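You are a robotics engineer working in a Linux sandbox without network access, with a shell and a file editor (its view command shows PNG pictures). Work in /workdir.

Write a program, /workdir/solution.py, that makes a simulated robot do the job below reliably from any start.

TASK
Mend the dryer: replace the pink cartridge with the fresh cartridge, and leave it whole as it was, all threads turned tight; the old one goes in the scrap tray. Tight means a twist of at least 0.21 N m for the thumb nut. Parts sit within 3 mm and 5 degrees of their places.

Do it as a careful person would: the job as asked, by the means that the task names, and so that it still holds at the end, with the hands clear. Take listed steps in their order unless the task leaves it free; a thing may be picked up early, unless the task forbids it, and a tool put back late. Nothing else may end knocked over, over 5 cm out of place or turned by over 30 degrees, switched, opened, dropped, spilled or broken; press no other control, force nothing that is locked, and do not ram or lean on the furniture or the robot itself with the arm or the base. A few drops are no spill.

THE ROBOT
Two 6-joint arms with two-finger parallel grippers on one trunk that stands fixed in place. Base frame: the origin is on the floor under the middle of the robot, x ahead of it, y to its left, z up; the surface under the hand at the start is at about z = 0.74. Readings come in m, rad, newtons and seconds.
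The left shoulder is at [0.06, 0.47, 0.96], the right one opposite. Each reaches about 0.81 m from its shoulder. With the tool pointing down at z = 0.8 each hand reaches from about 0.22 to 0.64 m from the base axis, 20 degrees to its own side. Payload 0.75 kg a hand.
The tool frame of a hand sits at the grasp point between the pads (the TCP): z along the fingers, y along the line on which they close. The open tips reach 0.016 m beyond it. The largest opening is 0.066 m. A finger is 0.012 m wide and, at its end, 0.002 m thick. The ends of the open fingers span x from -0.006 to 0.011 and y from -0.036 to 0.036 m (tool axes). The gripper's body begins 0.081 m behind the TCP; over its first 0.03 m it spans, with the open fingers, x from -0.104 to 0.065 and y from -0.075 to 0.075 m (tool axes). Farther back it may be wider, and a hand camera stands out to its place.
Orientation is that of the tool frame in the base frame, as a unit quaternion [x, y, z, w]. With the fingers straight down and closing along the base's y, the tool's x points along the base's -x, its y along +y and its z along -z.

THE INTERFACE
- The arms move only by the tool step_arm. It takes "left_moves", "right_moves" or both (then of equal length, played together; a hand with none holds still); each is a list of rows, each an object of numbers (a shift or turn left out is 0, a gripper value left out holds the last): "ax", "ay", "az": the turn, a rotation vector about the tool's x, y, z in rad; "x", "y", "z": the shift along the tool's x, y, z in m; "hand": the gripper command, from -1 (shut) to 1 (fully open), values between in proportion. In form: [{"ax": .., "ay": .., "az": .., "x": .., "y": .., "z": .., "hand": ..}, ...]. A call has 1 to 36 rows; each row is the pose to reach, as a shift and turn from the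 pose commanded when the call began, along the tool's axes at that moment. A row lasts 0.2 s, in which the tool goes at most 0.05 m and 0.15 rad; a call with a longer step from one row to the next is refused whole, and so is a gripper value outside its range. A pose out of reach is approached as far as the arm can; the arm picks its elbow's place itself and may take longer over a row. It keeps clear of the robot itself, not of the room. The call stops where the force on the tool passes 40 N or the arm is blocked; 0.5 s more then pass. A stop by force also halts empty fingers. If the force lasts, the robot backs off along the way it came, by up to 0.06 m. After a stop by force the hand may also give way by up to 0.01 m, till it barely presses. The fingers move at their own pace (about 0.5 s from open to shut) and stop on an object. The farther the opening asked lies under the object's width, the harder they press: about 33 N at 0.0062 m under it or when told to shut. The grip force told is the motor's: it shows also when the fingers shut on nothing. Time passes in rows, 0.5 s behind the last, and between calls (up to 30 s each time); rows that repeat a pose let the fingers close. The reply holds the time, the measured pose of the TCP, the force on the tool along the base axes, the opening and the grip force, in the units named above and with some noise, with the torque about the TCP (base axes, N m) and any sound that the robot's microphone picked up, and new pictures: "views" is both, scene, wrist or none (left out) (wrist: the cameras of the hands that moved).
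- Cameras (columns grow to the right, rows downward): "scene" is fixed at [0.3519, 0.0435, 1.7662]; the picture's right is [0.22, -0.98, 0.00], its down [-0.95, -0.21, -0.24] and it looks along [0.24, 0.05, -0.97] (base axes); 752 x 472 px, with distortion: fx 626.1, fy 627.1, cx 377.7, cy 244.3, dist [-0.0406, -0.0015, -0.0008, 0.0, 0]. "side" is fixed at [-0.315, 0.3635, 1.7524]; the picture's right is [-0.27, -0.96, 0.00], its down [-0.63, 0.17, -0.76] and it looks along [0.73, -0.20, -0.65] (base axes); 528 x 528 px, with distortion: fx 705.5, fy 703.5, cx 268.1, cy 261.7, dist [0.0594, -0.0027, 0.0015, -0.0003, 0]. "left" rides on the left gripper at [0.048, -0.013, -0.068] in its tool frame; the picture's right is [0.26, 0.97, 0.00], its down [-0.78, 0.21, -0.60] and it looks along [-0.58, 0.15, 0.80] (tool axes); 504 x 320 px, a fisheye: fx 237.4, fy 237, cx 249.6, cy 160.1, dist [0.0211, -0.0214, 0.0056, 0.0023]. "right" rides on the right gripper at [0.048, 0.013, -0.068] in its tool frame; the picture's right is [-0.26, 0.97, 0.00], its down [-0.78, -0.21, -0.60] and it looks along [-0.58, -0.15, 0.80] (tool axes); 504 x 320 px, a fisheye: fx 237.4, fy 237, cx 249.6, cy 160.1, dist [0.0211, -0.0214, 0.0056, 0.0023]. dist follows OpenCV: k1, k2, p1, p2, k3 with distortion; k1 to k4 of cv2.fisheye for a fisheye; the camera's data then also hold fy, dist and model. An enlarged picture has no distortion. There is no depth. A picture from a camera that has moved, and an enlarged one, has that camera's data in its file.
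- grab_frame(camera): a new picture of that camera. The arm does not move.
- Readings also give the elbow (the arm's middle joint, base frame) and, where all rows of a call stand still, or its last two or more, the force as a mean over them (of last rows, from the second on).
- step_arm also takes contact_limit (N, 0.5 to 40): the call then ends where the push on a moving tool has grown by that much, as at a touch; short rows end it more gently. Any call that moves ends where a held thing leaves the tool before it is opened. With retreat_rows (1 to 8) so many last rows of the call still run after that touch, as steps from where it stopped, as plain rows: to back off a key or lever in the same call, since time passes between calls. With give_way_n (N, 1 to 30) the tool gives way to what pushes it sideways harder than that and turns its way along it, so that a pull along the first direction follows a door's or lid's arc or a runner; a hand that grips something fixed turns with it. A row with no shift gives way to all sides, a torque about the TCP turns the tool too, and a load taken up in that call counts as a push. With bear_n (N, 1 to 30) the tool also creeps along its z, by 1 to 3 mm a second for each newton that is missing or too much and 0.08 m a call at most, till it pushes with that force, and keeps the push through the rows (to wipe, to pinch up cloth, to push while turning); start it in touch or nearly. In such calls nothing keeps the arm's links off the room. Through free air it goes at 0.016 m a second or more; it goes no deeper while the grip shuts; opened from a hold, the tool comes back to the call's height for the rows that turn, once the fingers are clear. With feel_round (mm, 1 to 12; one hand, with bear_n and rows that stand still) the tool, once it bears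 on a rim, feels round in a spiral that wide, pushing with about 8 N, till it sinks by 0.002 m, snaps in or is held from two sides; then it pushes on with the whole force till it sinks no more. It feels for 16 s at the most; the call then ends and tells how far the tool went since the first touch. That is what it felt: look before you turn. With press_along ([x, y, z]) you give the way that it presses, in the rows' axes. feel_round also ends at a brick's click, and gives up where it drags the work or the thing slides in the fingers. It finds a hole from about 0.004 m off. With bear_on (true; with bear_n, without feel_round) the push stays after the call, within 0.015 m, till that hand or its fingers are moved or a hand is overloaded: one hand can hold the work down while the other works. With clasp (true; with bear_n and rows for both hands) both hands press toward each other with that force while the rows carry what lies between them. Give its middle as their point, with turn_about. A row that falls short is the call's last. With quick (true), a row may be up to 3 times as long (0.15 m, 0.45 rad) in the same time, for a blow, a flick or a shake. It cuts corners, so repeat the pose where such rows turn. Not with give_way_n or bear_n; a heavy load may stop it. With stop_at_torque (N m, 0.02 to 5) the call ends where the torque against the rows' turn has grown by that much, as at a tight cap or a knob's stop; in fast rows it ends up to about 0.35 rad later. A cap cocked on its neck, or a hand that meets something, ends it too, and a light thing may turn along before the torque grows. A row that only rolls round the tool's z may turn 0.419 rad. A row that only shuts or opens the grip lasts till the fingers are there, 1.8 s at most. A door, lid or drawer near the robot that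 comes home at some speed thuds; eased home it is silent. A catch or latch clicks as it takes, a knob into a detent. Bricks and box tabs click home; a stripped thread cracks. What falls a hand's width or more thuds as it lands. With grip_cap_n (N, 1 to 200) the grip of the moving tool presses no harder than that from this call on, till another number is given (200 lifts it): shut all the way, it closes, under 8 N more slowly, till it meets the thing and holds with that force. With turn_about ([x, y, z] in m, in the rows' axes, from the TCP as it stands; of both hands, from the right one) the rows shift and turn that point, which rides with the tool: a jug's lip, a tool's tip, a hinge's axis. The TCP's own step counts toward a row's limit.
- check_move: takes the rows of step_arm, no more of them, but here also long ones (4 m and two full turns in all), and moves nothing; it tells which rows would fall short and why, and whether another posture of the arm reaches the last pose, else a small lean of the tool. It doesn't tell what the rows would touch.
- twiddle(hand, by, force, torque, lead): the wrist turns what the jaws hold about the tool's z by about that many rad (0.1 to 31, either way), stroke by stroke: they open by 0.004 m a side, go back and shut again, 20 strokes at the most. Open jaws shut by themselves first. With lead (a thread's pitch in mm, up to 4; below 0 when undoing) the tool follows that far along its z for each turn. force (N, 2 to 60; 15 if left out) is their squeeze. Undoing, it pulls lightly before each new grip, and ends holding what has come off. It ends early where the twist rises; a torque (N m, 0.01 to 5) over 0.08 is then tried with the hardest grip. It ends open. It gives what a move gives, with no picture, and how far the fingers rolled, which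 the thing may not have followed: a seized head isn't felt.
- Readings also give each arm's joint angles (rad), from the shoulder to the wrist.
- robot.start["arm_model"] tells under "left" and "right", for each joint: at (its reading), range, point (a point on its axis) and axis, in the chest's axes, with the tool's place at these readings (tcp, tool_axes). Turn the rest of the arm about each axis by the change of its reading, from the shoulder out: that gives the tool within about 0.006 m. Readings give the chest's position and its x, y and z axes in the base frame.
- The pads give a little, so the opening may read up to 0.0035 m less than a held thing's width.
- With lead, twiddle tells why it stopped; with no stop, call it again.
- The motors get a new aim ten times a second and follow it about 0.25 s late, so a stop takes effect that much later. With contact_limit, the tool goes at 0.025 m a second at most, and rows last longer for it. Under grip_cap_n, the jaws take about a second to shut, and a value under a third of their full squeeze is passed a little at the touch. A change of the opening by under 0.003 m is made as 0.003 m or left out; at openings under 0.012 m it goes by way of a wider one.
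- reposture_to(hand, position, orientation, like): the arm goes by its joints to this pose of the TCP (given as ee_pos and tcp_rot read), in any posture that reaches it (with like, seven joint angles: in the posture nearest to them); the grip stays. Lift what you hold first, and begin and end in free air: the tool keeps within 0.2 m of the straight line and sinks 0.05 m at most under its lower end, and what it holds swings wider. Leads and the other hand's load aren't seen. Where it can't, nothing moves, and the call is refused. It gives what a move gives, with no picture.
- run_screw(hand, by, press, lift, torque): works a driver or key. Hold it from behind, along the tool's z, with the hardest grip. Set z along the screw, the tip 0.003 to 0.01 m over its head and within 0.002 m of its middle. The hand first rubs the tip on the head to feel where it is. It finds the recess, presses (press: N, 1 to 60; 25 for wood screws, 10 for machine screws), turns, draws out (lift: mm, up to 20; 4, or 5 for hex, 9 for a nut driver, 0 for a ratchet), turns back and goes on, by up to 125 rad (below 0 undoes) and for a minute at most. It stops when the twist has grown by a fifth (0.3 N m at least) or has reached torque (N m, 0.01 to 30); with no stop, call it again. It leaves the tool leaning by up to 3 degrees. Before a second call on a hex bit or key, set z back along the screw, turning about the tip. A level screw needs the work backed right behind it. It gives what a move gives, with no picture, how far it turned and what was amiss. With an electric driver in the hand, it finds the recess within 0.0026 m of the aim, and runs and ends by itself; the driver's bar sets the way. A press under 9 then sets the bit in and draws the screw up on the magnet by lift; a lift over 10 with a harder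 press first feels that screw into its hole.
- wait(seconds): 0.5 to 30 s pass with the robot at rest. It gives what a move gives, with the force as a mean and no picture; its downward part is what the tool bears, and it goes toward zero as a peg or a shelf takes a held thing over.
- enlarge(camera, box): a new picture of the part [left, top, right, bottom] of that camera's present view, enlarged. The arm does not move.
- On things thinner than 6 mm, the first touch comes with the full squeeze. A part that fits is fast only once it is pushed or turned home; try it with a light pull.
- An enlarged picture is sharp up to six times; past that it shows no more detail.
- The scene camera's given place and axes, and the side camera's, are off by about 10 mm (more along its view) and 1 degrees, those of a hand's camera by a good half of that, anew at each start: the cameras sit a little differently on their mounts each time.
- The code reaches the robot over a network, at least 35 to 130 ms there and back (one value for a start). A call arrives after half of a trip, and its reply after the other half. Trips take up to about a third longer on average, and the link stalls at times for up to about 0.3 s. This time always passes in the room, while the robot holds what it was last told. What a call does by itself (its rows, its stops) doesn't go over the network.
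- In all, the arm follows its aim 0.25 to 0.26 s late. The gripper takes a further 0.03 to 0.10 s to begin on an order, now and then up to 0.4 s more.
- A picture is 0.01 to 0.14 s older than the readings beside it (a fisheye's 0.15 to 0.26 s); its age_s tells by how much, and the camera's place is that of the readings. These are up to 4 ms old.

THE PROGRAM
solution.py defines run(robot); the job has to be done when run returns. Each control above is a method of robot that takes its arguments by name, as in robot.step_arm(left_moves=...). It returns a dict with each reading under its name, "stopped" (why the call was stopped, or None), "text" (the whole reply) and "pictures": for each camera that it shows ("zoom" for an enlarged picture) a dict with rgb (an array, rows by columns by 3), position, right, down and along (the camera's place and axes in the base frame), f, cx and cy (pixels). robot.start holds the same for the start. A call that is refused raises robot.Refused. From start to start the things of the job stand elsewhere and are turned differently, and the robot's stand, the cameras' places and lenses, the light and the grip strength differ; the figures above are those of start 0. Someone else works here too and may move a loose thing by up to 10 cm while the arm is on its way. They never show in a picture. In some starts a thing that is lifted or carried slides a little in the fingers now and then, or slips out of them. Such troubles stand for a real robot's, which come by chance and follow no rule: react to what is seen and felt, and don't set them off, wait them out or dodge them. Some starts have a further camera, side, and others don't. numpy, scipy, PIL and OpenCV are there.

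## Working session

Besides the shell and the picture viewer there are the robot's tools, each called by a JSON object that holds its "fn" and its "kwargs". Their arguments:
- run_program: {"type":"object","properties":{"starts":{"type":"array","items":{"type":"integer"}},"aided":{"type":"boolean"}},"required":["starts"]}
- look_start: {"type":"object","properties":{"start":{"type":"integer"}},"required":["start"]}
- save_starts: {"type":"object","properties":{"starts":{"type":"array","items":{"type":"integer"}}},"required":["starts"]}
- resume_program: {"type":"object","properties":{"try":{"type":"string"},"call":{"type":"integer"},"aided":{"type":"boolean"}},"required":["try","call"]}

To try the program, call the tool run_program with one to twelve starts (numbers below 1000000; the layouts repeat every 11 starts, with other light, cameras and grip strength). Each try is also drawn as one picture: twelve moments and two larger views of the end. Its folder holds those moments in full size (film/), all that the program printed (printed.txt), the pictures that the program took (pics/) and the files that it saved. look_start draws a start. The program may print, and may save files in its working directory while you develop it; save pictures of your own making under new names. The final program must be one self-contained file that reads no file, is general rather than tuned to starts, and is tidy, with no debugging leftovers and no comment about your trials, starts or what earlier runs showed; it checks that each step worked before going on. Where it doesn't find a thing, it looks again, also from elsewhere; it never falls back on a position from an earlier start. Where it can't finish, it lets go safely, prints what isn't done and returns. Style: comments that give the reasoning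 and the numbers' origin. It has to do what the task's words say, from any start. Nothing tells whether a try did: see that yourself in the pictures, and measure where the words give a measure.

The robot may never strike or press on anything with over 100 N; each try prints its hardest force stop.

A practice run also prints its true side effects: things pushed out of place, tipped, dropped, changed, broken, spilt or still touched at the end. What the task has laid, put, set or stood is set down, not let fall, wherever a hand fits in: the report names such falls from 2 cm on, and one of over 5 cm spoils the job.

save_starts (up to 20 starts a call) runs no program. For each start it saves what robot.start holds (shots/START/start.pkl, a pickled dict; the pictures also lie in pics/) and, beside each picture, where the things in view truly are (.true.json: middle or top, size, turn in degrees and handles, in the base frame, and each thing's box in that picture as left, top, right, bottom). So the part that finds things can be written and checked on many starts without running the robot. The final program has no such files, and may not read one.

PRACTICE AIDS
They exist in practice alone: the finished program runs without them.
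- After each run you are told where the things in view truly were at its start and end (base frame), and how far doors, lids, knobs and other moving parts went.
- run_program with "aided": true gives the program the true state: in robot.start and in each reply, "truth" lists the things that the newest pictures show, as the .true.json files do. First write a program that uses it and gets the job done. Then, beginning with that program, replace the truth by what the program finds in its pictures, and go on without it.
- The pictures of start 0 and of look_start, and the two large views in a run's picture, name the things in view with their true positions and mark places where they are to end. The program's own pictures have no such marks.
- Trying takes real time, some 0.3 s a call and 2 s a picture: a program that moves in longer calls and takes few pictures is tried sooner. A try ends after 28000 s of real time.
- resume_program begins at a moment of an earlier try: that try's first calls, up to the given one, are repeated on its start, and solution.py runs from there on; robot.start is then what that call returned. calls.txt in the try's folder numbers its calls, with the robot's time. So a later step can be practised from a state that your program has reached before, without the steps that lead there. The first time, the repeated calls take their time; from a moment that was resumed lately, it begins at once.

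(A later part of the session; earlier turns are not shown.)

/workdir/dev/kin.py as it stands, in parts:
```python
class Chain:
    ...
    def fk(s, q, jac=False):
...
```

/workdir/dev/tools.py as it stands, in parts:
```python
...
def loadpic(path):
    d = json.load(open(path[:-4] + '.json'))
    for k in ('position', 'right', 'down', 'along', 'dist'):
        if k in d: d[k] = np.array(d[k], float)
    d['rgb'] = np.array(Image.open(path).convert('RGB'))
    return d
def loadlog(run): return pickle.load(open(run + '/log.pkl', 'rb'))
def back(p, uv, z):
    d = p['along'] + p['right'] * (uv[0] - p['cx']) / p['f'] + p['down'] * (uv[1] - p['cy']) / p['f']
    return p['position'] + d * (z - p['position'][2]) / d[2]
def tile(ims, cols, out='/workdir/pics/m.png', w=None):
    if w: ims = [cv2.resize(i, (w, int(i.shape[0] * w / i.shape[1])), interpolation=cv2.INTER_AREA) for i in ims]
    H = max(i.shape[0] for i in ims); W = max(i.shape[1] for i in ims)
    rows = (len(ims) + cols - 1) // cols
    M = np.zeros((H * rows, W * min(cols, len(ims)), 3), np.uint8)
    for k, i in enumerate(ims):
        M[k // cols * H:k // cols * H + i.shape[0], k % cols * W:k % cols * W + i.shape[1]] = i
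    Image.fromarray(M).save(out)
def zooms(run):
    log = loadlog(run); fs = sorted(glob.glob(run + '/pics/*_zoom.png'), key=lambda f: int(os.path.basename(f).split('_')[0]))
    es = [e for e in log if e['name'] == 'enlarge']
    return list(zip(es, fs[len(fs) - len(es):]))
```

View /workdir/pics/m.png

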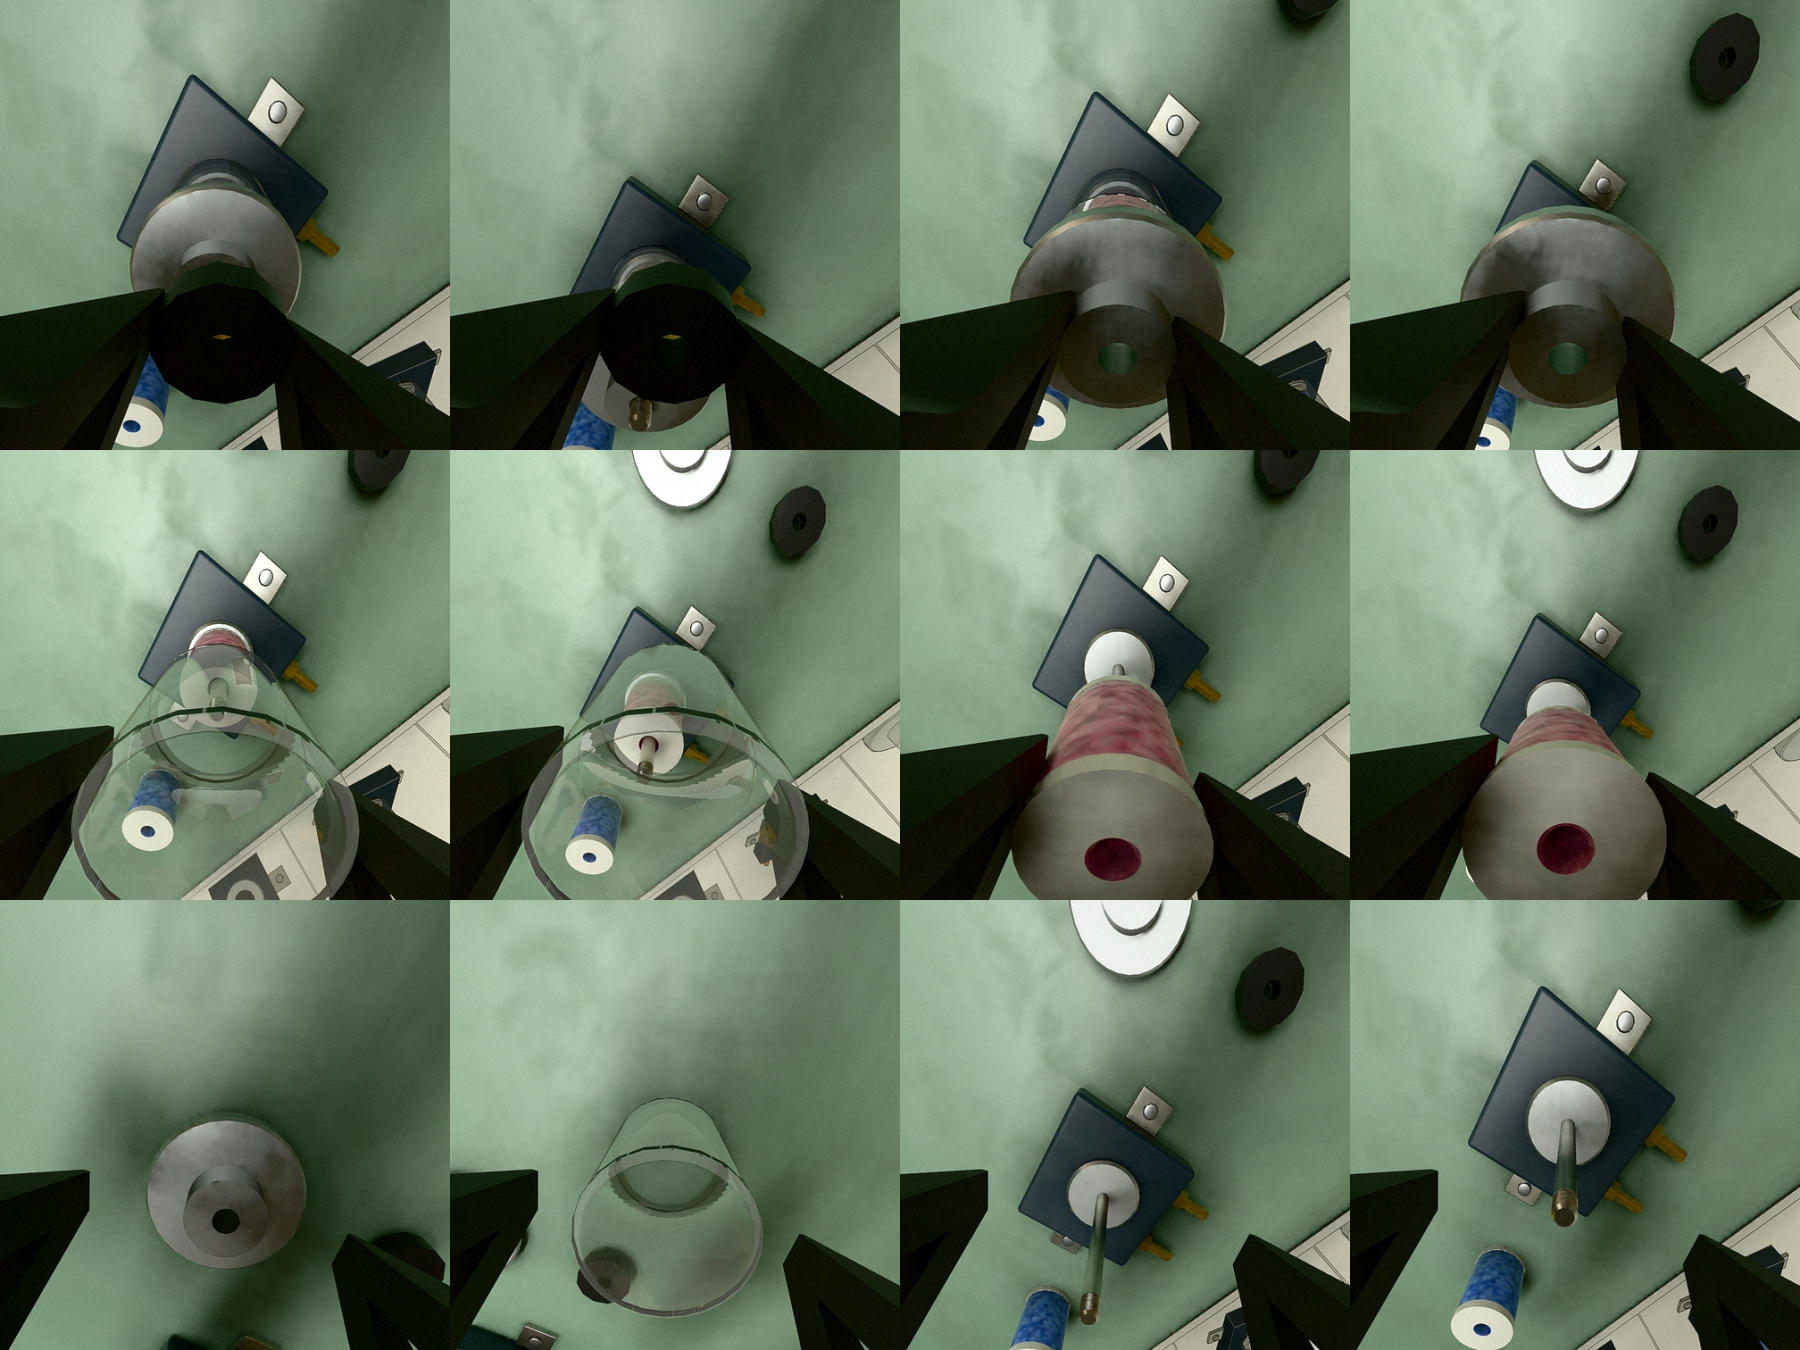

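```bash
cd /workdir
python3 - <<'EOF'
import sys; sys.path.insert(0,'dev')
from tools import *; from fit0 import *
exec(open('dev/kin.py').read())
for run in ('runs/009_start0','runs/006_start9'):
  log=loadlog(run)
  for side in ('left','right'):
    ch=Chain(log[0]['rep'],side); E=[]
    for e in log:
        r=e['rep']
        if side+'_ee_pos' in r: E.append((ch.fk(np.array(r[side+'_joint angles'])[ch.used])[:3,3]-r[side+'_ee_pos'])*1000)
    print(side,np.abs(E).max(0))
for s,pts in ((4,[(165,104),(318,471)]),(3,[(60,378),(677,396)]),(6,[(182,123),(5,200)])):
    p=pickle.load(open(f'shots/{s}/start.pkl','rb'))['pictures']['scene']
    print([back(p,q,0.895) for q in pts])
EOF
```

```text
left [0.7599 1.1668 0.96  ]
right [0.2682 0.3196 0.4367]
left [0.4487 0.6073 0.5283]
right [0.5858 0.5216 0.5053]
[array([0.2045, 0.5351, 0.895 ]), array([ 0.2012, -0.1976,  0.895 ])]
[array([0.1615, 0.5711, 0.895 ]), array([ 0.1611, -0.5153,  0.895 ])]
[array([0.218 , 0.5156, 0.895 ]), array([-0.1595,  0.5165,  0.895 ])]
```

```bash
cd /workdir; ls dev runs; wc -l dev/*.py; cat dev/base.py dev/fit0.py
```

```text
dev:
base.py
e1.py
e2.py
e3.py
e4.py
e5.py
e6.py
fing.pkl
fit0.py
hand0.py
joint.py
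kin.py
mos.py
roll.pkl
t1.py
t2.py
t3.py
t4.py
tools.py

runs:
002_start0
003_start0
003_start3
004_start0
005_start0
006_start4
006_start6
006_start9
007_start0
008_start0
009_start0
   48 dev/base.py
   28 dev/e1.py
   20 dev/e2.py
   31 dev/e3.py
   23 dev/e4.py
   45 dev/e5.py
   62 dev/e6.py
  125 dev/fit0.py
   60 dev/hand0.py
   28 dev/joint.py
   27 dev/kin.py
   15 dev/mos.py
   23 dev/t1.py
   14 dev/t2.py
   27 dev/t3.py
   56 dev/t4.py
   25 dev/tools.py
  657 total
import numpy as np, os, pickle, time, cv2
from scipy.spatial.transform import Rotation as Rot
np.set_printoptions(precision=4, suppress=True, linewidth=160)

class Rec:
    """development wrapper: keeps every reply (without pixels) in log.pkl"""
    def __init__(s, robot):
        s.r = robot; s.start = robot.start; s.Refused = robot.Refused; s.n = 0; s.log = []; s.tag = ''
        s._add('start', {}, robot.start)
    def _add(s, name, kw, rep):
        d = {k: v for k, v in rep.items() if k != 'pictures'}
        d['pictures'] = {c: {k: v for k, v in p.items() if k != 'rgb'} for c, p in rep.get('pictures', {}).items()}
        s.log.append(dict(n=s.n, name=name, kw=kw, rep=d, tag=s.tag))
    def save(s):
        pickle.dump(s.log, open('log.pkl', 'wb'))
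    def __getattr__(s, name):
        f = getattr(s.r, name)
        def g(**kw):
            s.n += 1
            rep = f(**kw)
            s._add(name, kw, rep)
            return rep
        return g

def T(R=np.eye(3), p=(0, 0, 0)):
    M = np.eye(4); M[:3, :3] = R; M[:3, 3] = p; return M
def tool_rot(yaw, lean=0.0):
    return (Rot.from_euler('z', yaw) * Rot.from_euler('y', np.pi - lean)).as_matrix()

class Arm:
    def __init__(s, robot, side):
        s.robot = robot; s.side = side; s.rep = robot.start
    def get(s, k): return s.rep[s.side + '_' + k]
    @property
    def pose(s): return T(Rot.from_quat(s.get('tcp_rot')).as_matrix(), s.get('ee_pos'))
    def rows(s, goal, step=0.03, turn=0.12, hold=0):
        D = np.linalg.inv(s.pose) @ goal
        rv = Rot.from_matrix(D[:3, :3]).as_rotvec(); p = D[:3, 3]
        n = max(1, int(np.ceil(max(np.linalg.norm(p) / step, np.linalg.norm(rv) / turn))))
        return [dict(zip(('x', 'y', 'z', 'ax', 'ay', 'az'), map(float, np.r_[p, rv] * min(i, n) / n))) for i in range(1, n + 1 + hold)]
    def step(s, rows, **kw):
        s.rep = s.robot.step_arm(**{s.side + '_moves': rows}, **kw); return s.rep
    def go(s, goal, step=0.03, hold=0, **kw):
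        return s.step(s.rows(goal, step, hold=hold), **kw)
    def err(s, goal):
        return (s.pose[:3, 3] - goal[:3, 3]) * 1000, np.degrees(Rot.from_matrix(s.pose[:3, :3] @ goal[:3, :3].T).as_rotvec())
def truth(rep, name):
    return next((t for t in rep.get('truth', []) if t['name'] == name), None)
import numpy as np, cv2
from scipy.spatial import ConvexHull
from scipy.spatial.transform import Rotation as Rot
inv = np.linalg.inv
def frame(R=np.eye(3), p=(0, 0, 0)):
    M = np.eye(4); M[:3, :3] = R; M[:3, 3] = p; return M
def apply(M, P): return P @ M[:3, :3].T + M[:3, 3]
def twist(x): return frame(Rot.from_rotvec(x[3:]).as_matrix(), x[:3])
def untwist(M): return np.r_[M[:3, 3], Rot.from_matrix(M[:3, :3]).as_rotvec()]

class Piece:
    def __init__(s, pts, pol=0, name='', edge=True):
        s.pts = np.asarray(pts, float); s.pol = pol; s.name = name; s.edge = edge; s.cut = np.zeros(len(s.pts), bool)
        s.faces = np.unique(ConvexHull(s.pts).equations.round(7), axis=0)
def ring(r, z, n=48, at=(0, 0)):
    a = np.arange(n) * 2 * np.pi / n
    return np.c_[at[0] + r * np.cos(a), at[1] + r * np.sin(a), np.full(n, z)]
def lathe(profile, pol=0, name='', n=48, at=(0, 0), **k):
    return Piece(np.vstack([ring(r, z, n, at) for r, z in profile]) / 1000, pol, name, **k)
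def box(x, y, z, pol=0, name='', r=0.0):
    P = np.array([(a, b, c) for a in (x[0] + r, x[1] - r) for b in (y[0] + r, y[1] - r) for c in (z[0] + r, z[1] - r)], float)
    if r:
        d = np.array([(a, b, c) for a in (-1, 0, 1) for b in (-1, 0, 1) for c in (-1, 0, 1) if a or b or c], float)
        d /= np.linalg.norm(d, axis=1)[:, None]
        mid = P.mean(0)
        P = np.vstack([p + r * d[(d * (p - mid) >= 0).all(1)] for p in P])
    return Piece(P / 1000, pol, name)

class View:
    def __init__(s, pic):
        s.rgb = pic['rgb']; s.f = pic['f']; s.c = np.array([pic['cx'], pic['cy']])
        U, _, Vt = np.linalg.svd(np.column_stack([pic['right'], pic['down'], pic['along']]))
        s.T = frame(U @ Vt, pic['position'])
        lin = s.rgb.astype(np.float32)
        s.img = cv2.GaussianBlur(lin, (0, 0), 0.8) / (cv2.GaussianBlur(lin.mean(2), (0, 0), 25)[..., None] + 30)
        s.size = np.array(s.rgb.shape[1::-1])
    def px(s, P): return s.f * P[..., :2] / P[..., 2:] + s.c
    def at(s, uv, img=None):
        sh = uv.shape[:-1]; uv = uv.reshape(sh[0], -1, 2).astype(np.float32)
        img = s.img if img is None else img
        return cv2.remap(img, uv[..., 0], uv[..., 1], cv2.INTER_LINEAR, borderMode=cv2.BORDER_REPLICATE).reshape(sh + img.shape[2:])

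def hidden(P, eye, piece, slack=0.0004):
    a = piece.faces[:, :3] @ eye + piece.faces[:, 3] + slack
    b = (P - eye) @ piece.faces[:, :3].T
    with np.errstate(divide='ignore', invalid='ignore'): t = -a / b
    return np.where(b < 0, t, 0).max(1).clip(0) < np.where(b > 0, t, 1).min(1).clip(max=1)

def outline(view, M, pieces, others=(), gap=5.0):
    out = []
    for k, pc in enumerate(pieces):
        if not pc.edge: continue
        C = apply(M, pc.pts)
        if C[:, 2].min() < 0.005: continue
        uv = view.px(C)
        i = cv2.convexHull(uv.astype(np.float32), returnPoints=False)[:, 0]; j = np.roll(i, -1)
        d = uv[j] - uv[i]; ln = np.linalg.norm(d, axis=1); cum = np.r_[0, np.cumsum(ln)]
        sarc = np.arange(gap / 2, cum[-1], gap); e = np.searchsorted(cum, sarc) - 1
        t = (sarc - cum[e]) / ln[e]
        t = t * C[i[e], 2] / (t * C[i[e], 2] + (1 - t) * C[j[e], 2])
        P = pc.pts[i[e]] + t[:, None] * (pc.pts[j[e]] - pc.pts[i[e]])
        n = np.c_[d[e, 1], -d[e, 0]] / ln[e, None]
        q = view.px(apply(M, P))
        ok = ((q > 3) & (q < view.size - 4)).all(1) & ~(pc.cut[i[e]] & pc.cut[j[e]])
        eye = inv(M)[:3, 3]
        for o in pieces:
            if o is not pc: ok &= ~hidden(P, eye, o)
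        for Mo, os in others:
            for o in os: ok &= ~hidden(apply(inv(Mo) @ M, P), inv(Mo)[:3, 3], o, -0.001)
        out.append(np.c_[P, n, np.full(len(P), pc.pol), np.full(len(P), k)][ok])
    return np.vstack(out)

def strength(g, pol):
    return np.where(pol == 0, np.linalg.norm(g, axis=-1) / 1.5, (g.mean(-1) * pol).clip(0))
def edges(view, uv, n, pol, reach, keep=4):
    s = np.arange(-reach - 1, reach + 1.01, 0.5)
    t = np.c_[-n[:, 1], n[:, 0]]
    prof = np.mean([view.at(uv[:, None] + n[:, None] * s[None, :, None] + t[:, None] * k) for k in (-1.5, 0, 1.5)], axis=0)
    g = strength(prof[:, 2:] - prof[:, :-2], pol[:, None])
    a, b, c = g[:, :-2], g[:, 1:-1], g[:, 2:]
    q = ((b >= c) & (b > a)) * b ** 2 / (b ** 2 + 0.05 ** 2) * (1 + np.tanh(b / 0.3)) / 2
    off = s[2:-2] + 0.25 * ((a - c) / np.minimum(a - 2 * b + c, -1e-6)).clip(-1, 1)
    k = np.argsort(-q, axis=1)[:, :keep]
    return np.take_along_axis(off, k, 1), np.take_along_axis(q, k, 1)

def coarse(view, M, pieces, others, reach):
    S = outline(view, M, pieces, others, 7.0); uv = view.px(apply(M, S[:, :3]))
    img = cv2.GaussianBlur(view.img, (0, 0), 2.5)
    g = np.arange(-reach, reach + 1, 3.0); sh = np.array([(a, b) for a in g for b in g])
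    q = uv[:, None] + sh[None]; n = S[:, None, 3:5] * 2.5
    sc = np.tanh(strength(view.at(q + n, img) - view.at(q - n, img), S[:, 5:6]) / 0.25).mean(0)
    mid = uv.mean(0); a = np.r_[(mid - view.c) / view.f, 1]; b = np.r_[(mid + sh[sc.argmax()] - view.c) / view.f, 1]
    return frame(Rot.align_vectors([b], [a])[0].as_matrix()) @ M

def refine(view, M, pieces, others=(), sig=(0.02, 0.02, 0.02, 0.1, 0.1, 0.1), blur=(8, 4, 2, 1, 0.7), M0=None):
    M0 = M.copy() if M0 is None else M0; W = np.diag(1 / np.array(sig) ** 2)
    for sd in blur:
        S = outline(view, M, pieces, others); P, n = S[:, :3], S[:, 3:5]
        uv = view.px(apply(M, P)); off, q = edges(view, uv, n, S[:, 5], 3 * sd + 2)
        J = np.column_stack([((view.px(apply(M @ twist(e * 1e-5), P)) - uv) * n).sum(1) / 1e-5 for e in np.eye(6)])
        x0 = untwist(inv(M0) @ M); x = np.zeros(6)
        for k in range(6):
            r = off - (J @ x)[:, None]
            like = q * np.exp(-0.5 * (r / (sd * (1.3 - 0.1 * k))) ** 2)
            p = like / (like.sum(1, keepdims=True) + 0.1) / (1 + sd ** 2 / 2)
            H = J.T @ (J * p.sum(1)[:, None]) + W
            x = np.linalg.solve(H, J.T @ (p * off).sum(1) - W @ x0)
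        M = M @ twist(x)
    r = off - (J @ x)[:, None]; like = q * np.exp(-0.5 * r ** 2); k = like.argmax(1); i = np.arange(len(k))
    return M, dict(S=S, r=r[i, k], w=q[i, k], cov=inv(H), uv=uv + n * off[i, k, None], score=like.max(1).mean())

def search(view, M, pieces, others=(), sig=(0.02, 0.02, 0.02, 0.1, 0.1, 0.1), tries=12, reach=60):
    rng = np.random.default_rng(0); best = None
    for k in range(tries):
        G = M @ twist(rng.normal(0, 0.5 * (k > 0), 6) * sig)
        G = coarse(view, G, pieces, others, reach)
        r = refine(view, G, pieces, others, sig, M0=M)
        if best is None or r[1]['score'] > best[1]['score']: best = r
    return best

def draw(view, M, info, img=None, z=1):
    img = cv2.resize(view.rgb, None, fx=z, fy=z, interpolation=cv2.INTER_CUBIC) if img is None else img
    for q, r, w in zip(view.px(apply(M, info['S'][:, :3])), info['r'], info['w']):
        cv2.circle(img, tuple(np.round(((q + .5) * z - .5) * 8).astype(int)), 8, (0, 255, 0) if abs(r) < 1 and w > .3 else (255, 0, 0), -1, cv2.LINE_AA, 3)
    return img
```

```bash
cd /workdir; cat dev/kin.py dev/hand0.py dev/e6.py dev/tools.py
```

```text
class Chain:
    def __init__(s, start, side):
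        m = start['arm_model'][side]; s.used = [i for i in range(7) if np.linalg.norm(m['axis'][i]) > 0.5]
        s.q0 = np.array(m['at'])[s.used]; s.range = np.array(m['range'])[s.used]
        s.axis = np.array(m['axis'])[s.used]; s.axis /= np.linalg.norm(s.axis, axis=1)[:, None]
        chest = np.array(start['chest position'])
        s.point = np.array(m['point'])[s.used] + chest
        U, _, Vt = np.linalg.svd(np.array(m['tool_axes']).T)
        s.tool = frame(U @ Vt, np.array(m['tcp']) + chest)
    def fk(s, q, jac=False):
        M = np.eye(4); ax = []; pt = []
        for a, p, d in zip(s.axis, s.point, q - s.q0):
            ax.append(M[:3, :3] @ a); pt.append(apply(M, p))
            R = cv2.Rodrigues(a * d)[0]; M = M @ frame(R, p - R @ p)
        M = M @ s.tool
        if not jac: return M
        ax = np.array(ax)
        return M, np.vstack([np.cross(ax, M[:3, 3] - np.array(pt)).T, ax.T])
    def ik(s, G, q):
        q = np.array(q, float)
        for _ in range(40):
            M, J = s.fk(q, True)
            e = np.r_[G[:3, 3] - M[:3, 3], Rot.from_matrix(G[:3, :3] @ M[:3, :3].T).as_rotvec()]
            if np.abs(e).max() < 1e-6: break
            d = np.linalg.solve(J.T @ J + 1e-6 * np.eye(6), J.T @ e)
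            q += d * min(1, 0.3 / np.abs(d).max())
        return q
KEYS = ('x', 'y', 'z', 'ax', 'ay', 'az')
UP = np.array([0, 0, 1.])
BAND = np.array([3.5, 9, 4, 2.5, 3.5, 4]) / 1000
def fingers(gap):
    out = []
    for sg in (1, -1):
        P = np.array([(10.3, 0, 16), (0.3, 0, 16), (10.3, 1.6, 16), (0.3, 1.6, 16), (15.3, 2.7, -10), (-8.8, 2.7, -10), (15.3, 13.3, -10), (-8.8, 13.3, -10)]) / 1000
        P[:, 1] = sg * (P[:, 1] + gap / 2); pc = Piece(P, 1, 'finger'); pc.cut[4:] = True; out.append(pc)
    return out
def finger_solids(gap):
    out = []
    for sg in (1, -1):
        P = np.array([(10.3, 0, 16), (0.3, 0, 16), (10.3, 1.6, 16), (0.3, 1.6, 16), (23, 6, -50), (-23, 6, -50), (23, 32, -50), (-23, 32, -50)]) / 1000
        P[:, 1] = sg * (P[:, 1] + gap / 2); out.append(Piece(P, 1, 'finger'))
    return out

class Hand:
    def __init__(s, robot, side):
        s.robot = robot; s.side = side; s.chain = Chain(robot.start, side)
        s.take(robot.start); s.qc = s.q.copy()
        s.eye = inv(s.read) @ View(robot.start['pictures'][side]).T
        s.tilt = np.eye(3); s.shift = np.zeros(3)
    def take(s, rep):
        s.rep = rep; g = lambda k: rep[s.side + '_' + k]
        s.read = frame(Rot.from_quat(g('tcp_rot')).as_matrix(), g('ee_pos'))
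        s.q = s.chain.ik(s.read, np.array(g('joint angles'))[s.chain.used])
        s.gap = g('finger_gap'); s.force = np.array(g('ft_force'))
    @property
    def pose(s): return frame(s.tilt @ s.read[:3, :3], s.read[:3, 3] + s.shift)
    def as_read(s, G): return frame(s.tilt.T @ G[:3, :3], G[:3, 3] - s.shift)
    def fix(s, G): s.tilt = G[:3, :3] @ s.read[:3, :3].T; s.shift = G[:3, 3] - s.read[:3, 3]
    def play(s, qs, free=True, hold=1, dead=0.0005, **kw):
        C = inv(s.chain.fk(s.qc)); at = s.q.copy(); qc = s.qc.copy(); rows = []
        for q in qs:
            go = np.abs(q - at) > dead
            qc = np.where(go, q + np.sign(q - at) * BAND, qc); at = np.where(go, q, at)
            rows.append(dict(zip(KEYS, map(float, untwist(C @ s.chain.fk(qc))))))
        s.take(s.robot.step_arm(**{s.side + '_moves': rows + rows[-1:] * hold}, **kw))
        s.qc = s.q + np.clip(qc - s.q, -BAND, BAND) if free or s.rep['stopped'] else qc
    def line(s, G, step=0.025, turn=0.1, **kw):
        A = s.pose; rv = Rot.from_matrix(G[:3, :3] @ A[:3, :3].T).as_rotvec(); d = G[:3, 3] - A[:3, 3]
        n = max(1, int(np.ceil(max(np.linalg.norm(d) / step, np.linalg.norm(rv) / turn)))); q = s.q; qs = []
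        for t in np.arange(1, n + 1) / n:
            q = s.chain.ik(s.as_read(frame(Rot.from_rotvec(rv * t).as_matrix() @ A[:3, :3], A[:3, 3] + d * t)), q); qs.append(q)
        for i in range(0, n, 34): s.play(qs[i:i + 34], **kw)
    def off(s, G): return np.r_[(s.pose - G)[:3, 3] * 1000, np.degrees(Rot.from_matrix(s.pose[:3, :3] @ G[:3, :3].T).as_rotvec())]
    def settle(s, G, tol=0.8, n=6):
        for k in range(n):
            e = s.off(G)
            if np.hypot(*e[:2]) < tol and abs(e[2]) < 1.5 and np.hypot(*e[3:5]) < 0.5: break
            s.play([s.chain.ik(s.as_read(G), s.q)], dead=0.001)
        print('  settle', k, s.off(G).round(1))
    def grip(s, gap, **kw):
        s.take(s.robot.step_arm(**{s.side + '_moves': [dict(hand=float(np.clip(gap / 0.033 - 1, -1, 1)))]}, **kw))
    def look(s, box=(130, 0, 370, 160)):
        return View(s.robot.enlarge(camera=s.side, box=list(box))['pictures']['zoom'])
    def calibrate(s):
        v = s.look((125, 20, 375, 270))
        M, info = search(v, inv(s.eye), fingers(s.gap), sig=(.006, .006, .006, .004, .004, .004), reach=60, tries=6)
        print('eye', (inv(M) - s.eye)[:3, 3] * 1000, info['score']); s.eye = inv(M)
import sys
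def run(robot):
    robot = Rec(robot); sys.stdout = open('out.txt', 'w')
    try: main(robot)
    finally: robot.save(); sys.stdout.flush()
BASE = [box((-45,45),(-45,45),(0,24),1,'base',2), box((45,67),(-11,11),(0,3),0,'tab'), box((-67,-45),(-11,11),(0,3),0,'tab')]
FULL = BASE + [lathe([(28,24),(28,114)],0,'jacket',edge=False), lathe([(29,114),(29,122)],0,'lid'), lathe([(15.65,136),(15.65,152)],1,'nut')]
def main(robot):
    np.set_printoptions(precision=3)
    L = Hand(robot, 'left'); R = Hand(robot, 'right')
    c = np.array(truth(robot.start, 'thumb nut')['centre']); c[2] = 0.74
    W = frame(Rot.from_euler('z', -45, degrees=True).as_matrix(), c)
    yaw = np.arctan2(c[1] - 0.47, c[0] - 0.06); u = np.array([np.cos(yaw), np.sin(yaw), 0]); v = np.cross(UP, u)
    at = lambda h, back=0, side=0: frame(tool_rot(yaw), c + h * UP - back * u + side * v)
    def tr(tag):
        L.take(robot.step_arm(left_moves=[dict(x=0.)], views='both'))
        print(tag, 'pose', L.pose[:3, 3], 'gap', L.gap, L.rep['left_gripper_force'], L.force, [(t['name'][:6], t['centre'], t['tilt']) for t in L.rep['truth'] if t['name'] in ('thumb nut', 'dryer lid', 'clear jacket', 'pink cartridge')])
    def shots(tag):
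        robot.tag = tag; L.look()
        P = View(robot.start['pictures']['side']); q = P.px(apply(inv(P.T), L.pose[:3, 3] - 0.04 * UP))
        robot.enlarge(camera='side', box=[int(q[0] - 50), int(q[1] - 50), int(q[0] + 50), int(q[1] + 50)])
    L.line(at(0.23, 0.08)); L.calibrate()
    L.line(at(0.21, 0.02))
    for k in range(2):
        L.grip(0.066); V = L.look(); M, info = search(V, inv(L.pose @ L.eye) @ W, FULL, [(inv(L.eye), finger_solids(L.gap))], tries=6, sig=(.01,.01,.01,.05,.05,.05))
        L.fix(W @ inv(M) @ inv(L.eye)); print('fix', L.shift * 1000, np.degrees(Rot.from_matrix(L.tilt).as_rotvec()), info['score'])
        L.line(at(0.19)); L.settle(at(0.19))
    L.grip(0.046); L.line(at(0.155), step=0.008); L.settle(at(0.155)); shots('nut'); tr('around')
    def roll(a, step=0.4, **kw):
        n = int(np.ceil(abs(a) / step))
        L.take(robot.step_arm(left_moves=[dict(az=a * i / n) for i in range(1, n + 1)], **kw))
        L.qc[5] += a * SG; L.qc = L.q + np.clip(L.qc - L.q, -BAND, BAND)
    SG = np.sign(L.chain.fk(L.q, True)[1][3:, 5] @ L.read[:3, 2])
    def nutz(): return truth(L.rep, 'thumb nut')
    h = 0.155; free = False
    for k in range(20):
        roll(2.5 - L.q[5] * SG)
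        G = at(h); G[:3, :3] = G[:3, :3] @ Rot.from_euler('z', 2.5).as_matrix(); L.settle(G)
        L.grip(0); p0 = L.pose[:3, 3]
        if k < 0:
            for j in range(12):
                roll(-0.03); print('   j7', L.q[5], 'tq', L.rep['left_ft_torque'], 'gap', L.gap, L.rep['left_gripper_force'])
        roll(-2.5 - L.q[5] * SG); p1 = L.pose[:3, 3]
        print(k, 'gap', L.gap, 'grip at', (p0 - c) * 1000, 'after', (p1 - c) * 1000, L.rep['left_ft_torque'], L.force, nutz()['centre'], nutz()['yaw'], L.rep['stopped'])
        L.line(frame(L.pose[:3, :3], p1 + 0.006 * UP), free=False); rise = L.pose[2, 3] - p1[2]; print('    pull', rise * 1000, L.force)
        if rise > 0.0015: break
        L.line(frame(L.pose[:3, :3], p1)); L.grip(0.042); h += 0.001
    L.line(frame(L.pose[:3, :3], L.pose[:3, 3] + 0.012 * UP), step=0.003); roll(-L.q[5] * SG); tr('off?')
    if L.rep['stopped'] or nutz()['centre'][2] < 0.897: return
    shots('nut off')
    for name, h, w, spot in (('nut', 0.155, 0, (0.12, 0.06)), ('lid', 0.141, 0.045, (0.14, -0.02)), ('jacket', 0.105, 0.066, (0.2, 0.08)), ('pink', 0.098, 0.06, (0.23, -0.05))):
        foot = dict(nut=0.136, lid=0.108, jacket=0.024, pink=0.031)[name]
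        if name != 'nut':
            L.line(at(0.2, *spot0)); L.line(at(0.2, 0.05)); L.grip(w); robot.tag = 'before ' + name; L.look(); L.line(at(0.19)); L.settle(at(0.19)); L.look()
            L.line(at(h), step=0.008); L.settle(at(h)); L.grip(0); tr('gripped ' + name)
        top = 0.153 + h - foot
        L.line(at(top), step=0.008); tr('lifted'); shots('held ' + name)
        L.line(at(top, 0.04)); L.look(); L.line(at(top, *spot)); L.line(at(h - foot + 0.01, *spot)); L.line(at(h - foot - 0.003, *spot), step=0.003); tr('down')
        L.grip(0.066); L.line(at(h - foot + 0.04, *spot), step=0.01); shots('stands ' + name); spot0 = spot
    L.line(at(0.2, *spot0))
    for b in (0.1, 0.05, 0.0):
        L.line(at(0.18, b)); L.grip(0.066); shots('bare')
import numpy as np, json, pickle, cv2, glob, os
from PIL import Image
np.set_printoptions(precision=4, suppress=True, linewidth=170)
def loadpic(path):
    d = json.load(open(path[:-4] + '.json'))
    for k in ('position', 'right', 'down', 'along', 'dist'):
        if k in d: d[k] = np.array(d[k], float)
    d['rgb'] = np.array(Image.open(path).convert('RGB'))
    return d
def loadlog(run): return pickle.load(open(run + '/log.pkl', 'rb'))
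def back(p, uv, z):
    d = p['along'] + p['right'] * (uv[0] - p['cx']) / p['f'] + p['down'] * (uv[1] - p['cy']) / p['f']
    return p['position'] + d * (z - p['position'][2]) / d[2]
def tile(ims, cols, out='/workdir/pics/m.png', w=None):
    if w: ims = [cv2.resize(i, (w, int(i.shape[0] * w / i.shape[1])), interpolation=cv2.INTER_AREA) for i in ims]
    H = max(i.shape[0] for i in ims); W = max(i.shape[1] for i in ims)
    rows = (len(ims) + cols - 1) // cols
    M = np.zeros((H * rows, W * min(cols, len(ims)), 3), np.uint8)
    for k, i in enumerate(ims):
        M[k // cols * H:k // cols * H + i.shape[0], k % cols * W:k % cols * W + i.shape[1]] = i
    Image.fromarray(M).save(out)
def zooms(run):
    log = loadlog(run); fs = sorted(glob.glob(run + '/pics/*_zoom.png'), key=lambda f: int(os.path.basename(f).split('_')[0]))
    es = [e for e in log if e['name'] == 'enlarge']
    return list(zip(es, fs[len(fs) - len(es):]))
```

View /workdir/start0/pics/000_scene.png

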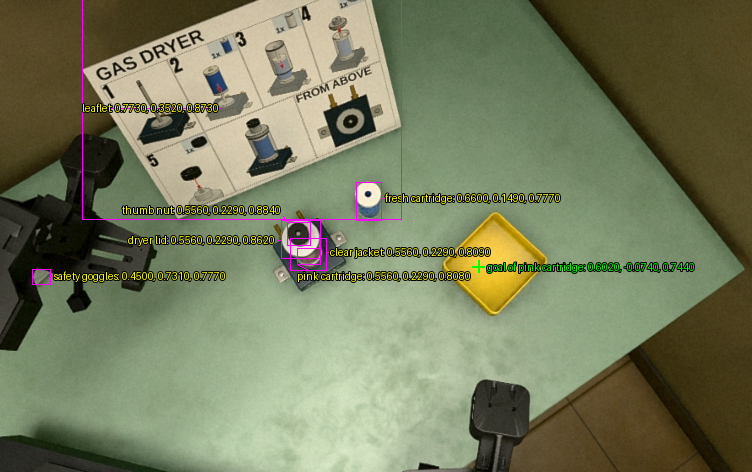

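```bash
cd /workdir/dev; cat > t5.py <<'E'
from tools import *
z = zooms('../runs/009_start0')
for i,(e,f) in enumerate(z): print(i, e['tag'], e['kw'], os.path.basename(f))
ims=[loadpic(f)['rgb'] for e,f in z if e['kw']['camera']=='left']
tile(ims[:24],6,w=330)
E
python3 t5.py; cat ../shots/0/pics/000_scene.true.json | head -c 2500; ls ../shots/0 ../shots/0/pics
```

```text
0  {'camera': 'left', 'box': [125, 20, 375, 270]} 002_zoom.png
1  {'camera': 'left', 'box': [130, 0, 370, 160]} 006_zoom.png
2  {'camera': 'left', 'box': [130, 0, 370, 160]} 016_zoom.png
3 nut {'camera': 'left', 'box': [130, 0, 370, 160]} 023_zoom.png
4 nut {'camera': 'side', 'box': [159, 274, 259, 374]} 025_zoom.png
5 nut off {'camera': 'left', 'box': [130, 0, 370, 160]} 129_zoom.png
6 nut off {'camera': 'side', 'box': [157, 264, 257, 364]} 130_zoom.png
7 held nut {'camera': 'left', 'box': [130, 0, 370, 160]} 133_zoom.png
8 held nut {'camera': 'side', 'box': [158, 267, 258, 367]} 134_zoom.png
9 held nut {'camera': 'left', 'box': [130, 0, 370, 160]} 136_zoom.png
10 stands nut {'camera': 'left', 'box': [130, 0, 370, 160]} 143_zoom.png
11 stands nut {'camera': 'side', 'box': [112, 362, 212, 462]} 144_zoom.png
12 before lid {'camera': 'left', 'box': [130, 0, 370, 160]} 148_zoom.png
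13 before lid {'camera': 'left', 'box': [130, 0, 370, 160]} 156_zoom.png
14 held lid {'camera': 'left', 'box': [130, 0, 370, 160]} 169_zoom.png
15 held lid {'camera': 'side', 'box': [158, 264, 258, 364]} 170_zoom.png
16 held lid {'camera': 'left', 'box': [130, 0, 370, 160]} 172_zoom.png
17 stands lid {'camera': 'left', 'box': [130, 0, 370, 160]} 179_zoom.png
18 stands lid {'camera': 'side', 'box': [153, 373, 253, 473]} 180_zoom.png
19 before jacket {'camera': 'left', 'box': [130, 0, 370, 160]} 184_zoom.png
20 before jacket {'camera': 'left', 'box': [130, 0, 370, 160]} 193_zoom.png
21 held jacket {'camera': 'left', 'box': [130, 0, 370, 160]} 201_zoom.png
22 held jacket {'camera': 'side', 'box': [156, 244, 256, 344]} 202_zoom.png
23 held jacket {'camera': 'left', 'box': [130, 0, 370, 160]} 204_zoom.png
24 stands jacket {'camera': 'left', 'box': [130, 0, 370, 160]} 211_zoom.png
25 stands jacket {'camera': 'side', 'box': [81, 376, 181, 476]} 212_zoom.png
26 before pink {'camera': 'left', 'box': [130, 0, 370, 160]} 216_zoom.png
27 before pink {'camera': 'left', 'box': [130, 0, 370, 160]} 222_zoom.png
28 held pink {'camera': 'left', 'box': [130, 0, 370, 160]} 229_zoom.png
29 held pink {'camera': 'side', 'box': [156, 252, 256, 352]} 230_zoom.png
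30 held pink {'camera': 'left', 'box': [130, 0, 370, 160]} 232_zoom.png
31 stands pink {'camera': 'left', 'box': [130, 0, 370, 160]} 239_zoom.png
32 stands pink {'camera': 'side', 'box': [155, 408, 255, 508]} 240_zoom.png
33 bare {'camera': 'left', 'box': [130, 0, 370, 160]} 244_zoom.png
34 bare {'camera': 'side', 'box': [144, 306, 244, 406]} 245_zoom.png
35 bare {'camera': 'left', 'box': [130, 0, 370, 160]} 248_zoom.png
36 bare {'camera': 'side', 'box': [151, 284, 251, 384]} 249_zoom.png
37 bare {'camera': 'left', 'box': [130, 0, 370, 160]} 252_zoom.png
38 bare {'camera': 'side', 'box': [158, 266, 258, 366]} 253_zoom.png
{"time_s": 0.0, "things": [{"name": "fresh cartridge", "centre": [0.66, 0.149, 0.777], "size": [0.04, 0.038, 0.075], "yaw": 43.0, "tilt": 0, "foot_top_z": [0.74, 0.815], "box": [356, 182, 381, 220]}, {"name": "clear jacket", "centre": [0.556, 0.229, 0.809], "size": [0.056, 0.055, 0.09], "yaw": -45.0, "tilt": 0, "foot_top_z": [0.764, 0.854], "box": [290, 238, 326, 270]}, {"name": "dryer lid", "centre": [0.556, 0.229, 0.862], "size": [0.058, 0.058, 0.028], "yaw": -45.0, "tilt": 0, "foot_top_z": [0.848, 0.876], "box": [281, 220, 320, 258]}, {"name": "thumb nut", "centre": [0.556, 0.229, 0.884], "size": [0.032, 0.032, 0.016], "yaw": -45.0, "tilt": 0, "foot_top_z": [0.876, 0.892], "box": [287, 222, 310, 245]}, {"name": "pink cartridge", "centre": [0.556, 0.229, 0.808], "size": [0.04, 0.038, 0.075], "yaw": -45.0, "tilt": 0, "foot_top_z": [0.771, 0.846], "box": [297, 248, 320, 264]}, {"name": "gel tray", "top": [0.602, -0.074, 0.744], "size": [0.124, 0.114], "yaw": -33.0}, {"name": "leaflet", "centre": [0.773, 0.352, 0.873], "size": [0.42, 0.193, 0.265], "yaw": -54.0, "tilt": 0, "foot_top_z": [0.74, 1.005], "box": [82, -5, 401, 219]}, {"name": "safety goggles",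 "centre": [0.45, 0.731, 0.777], "size": [0.164, 0.159, 0.076], "yaw": -30.0, "tilt": 1, "foot_top_z": [0.739, 0.816], "box": [32, 269, 50, 284]}]}../shots/0:
pics
start.pkl

../shots/0/pics:
000_left.json
000_left.png
000_left.true.json
000_right.json
000_right.png
000_right.true.json
000_scene.json
000_scene.png
000_scene.true.json
000_side.json
000_side.png
000_side.true.json
```

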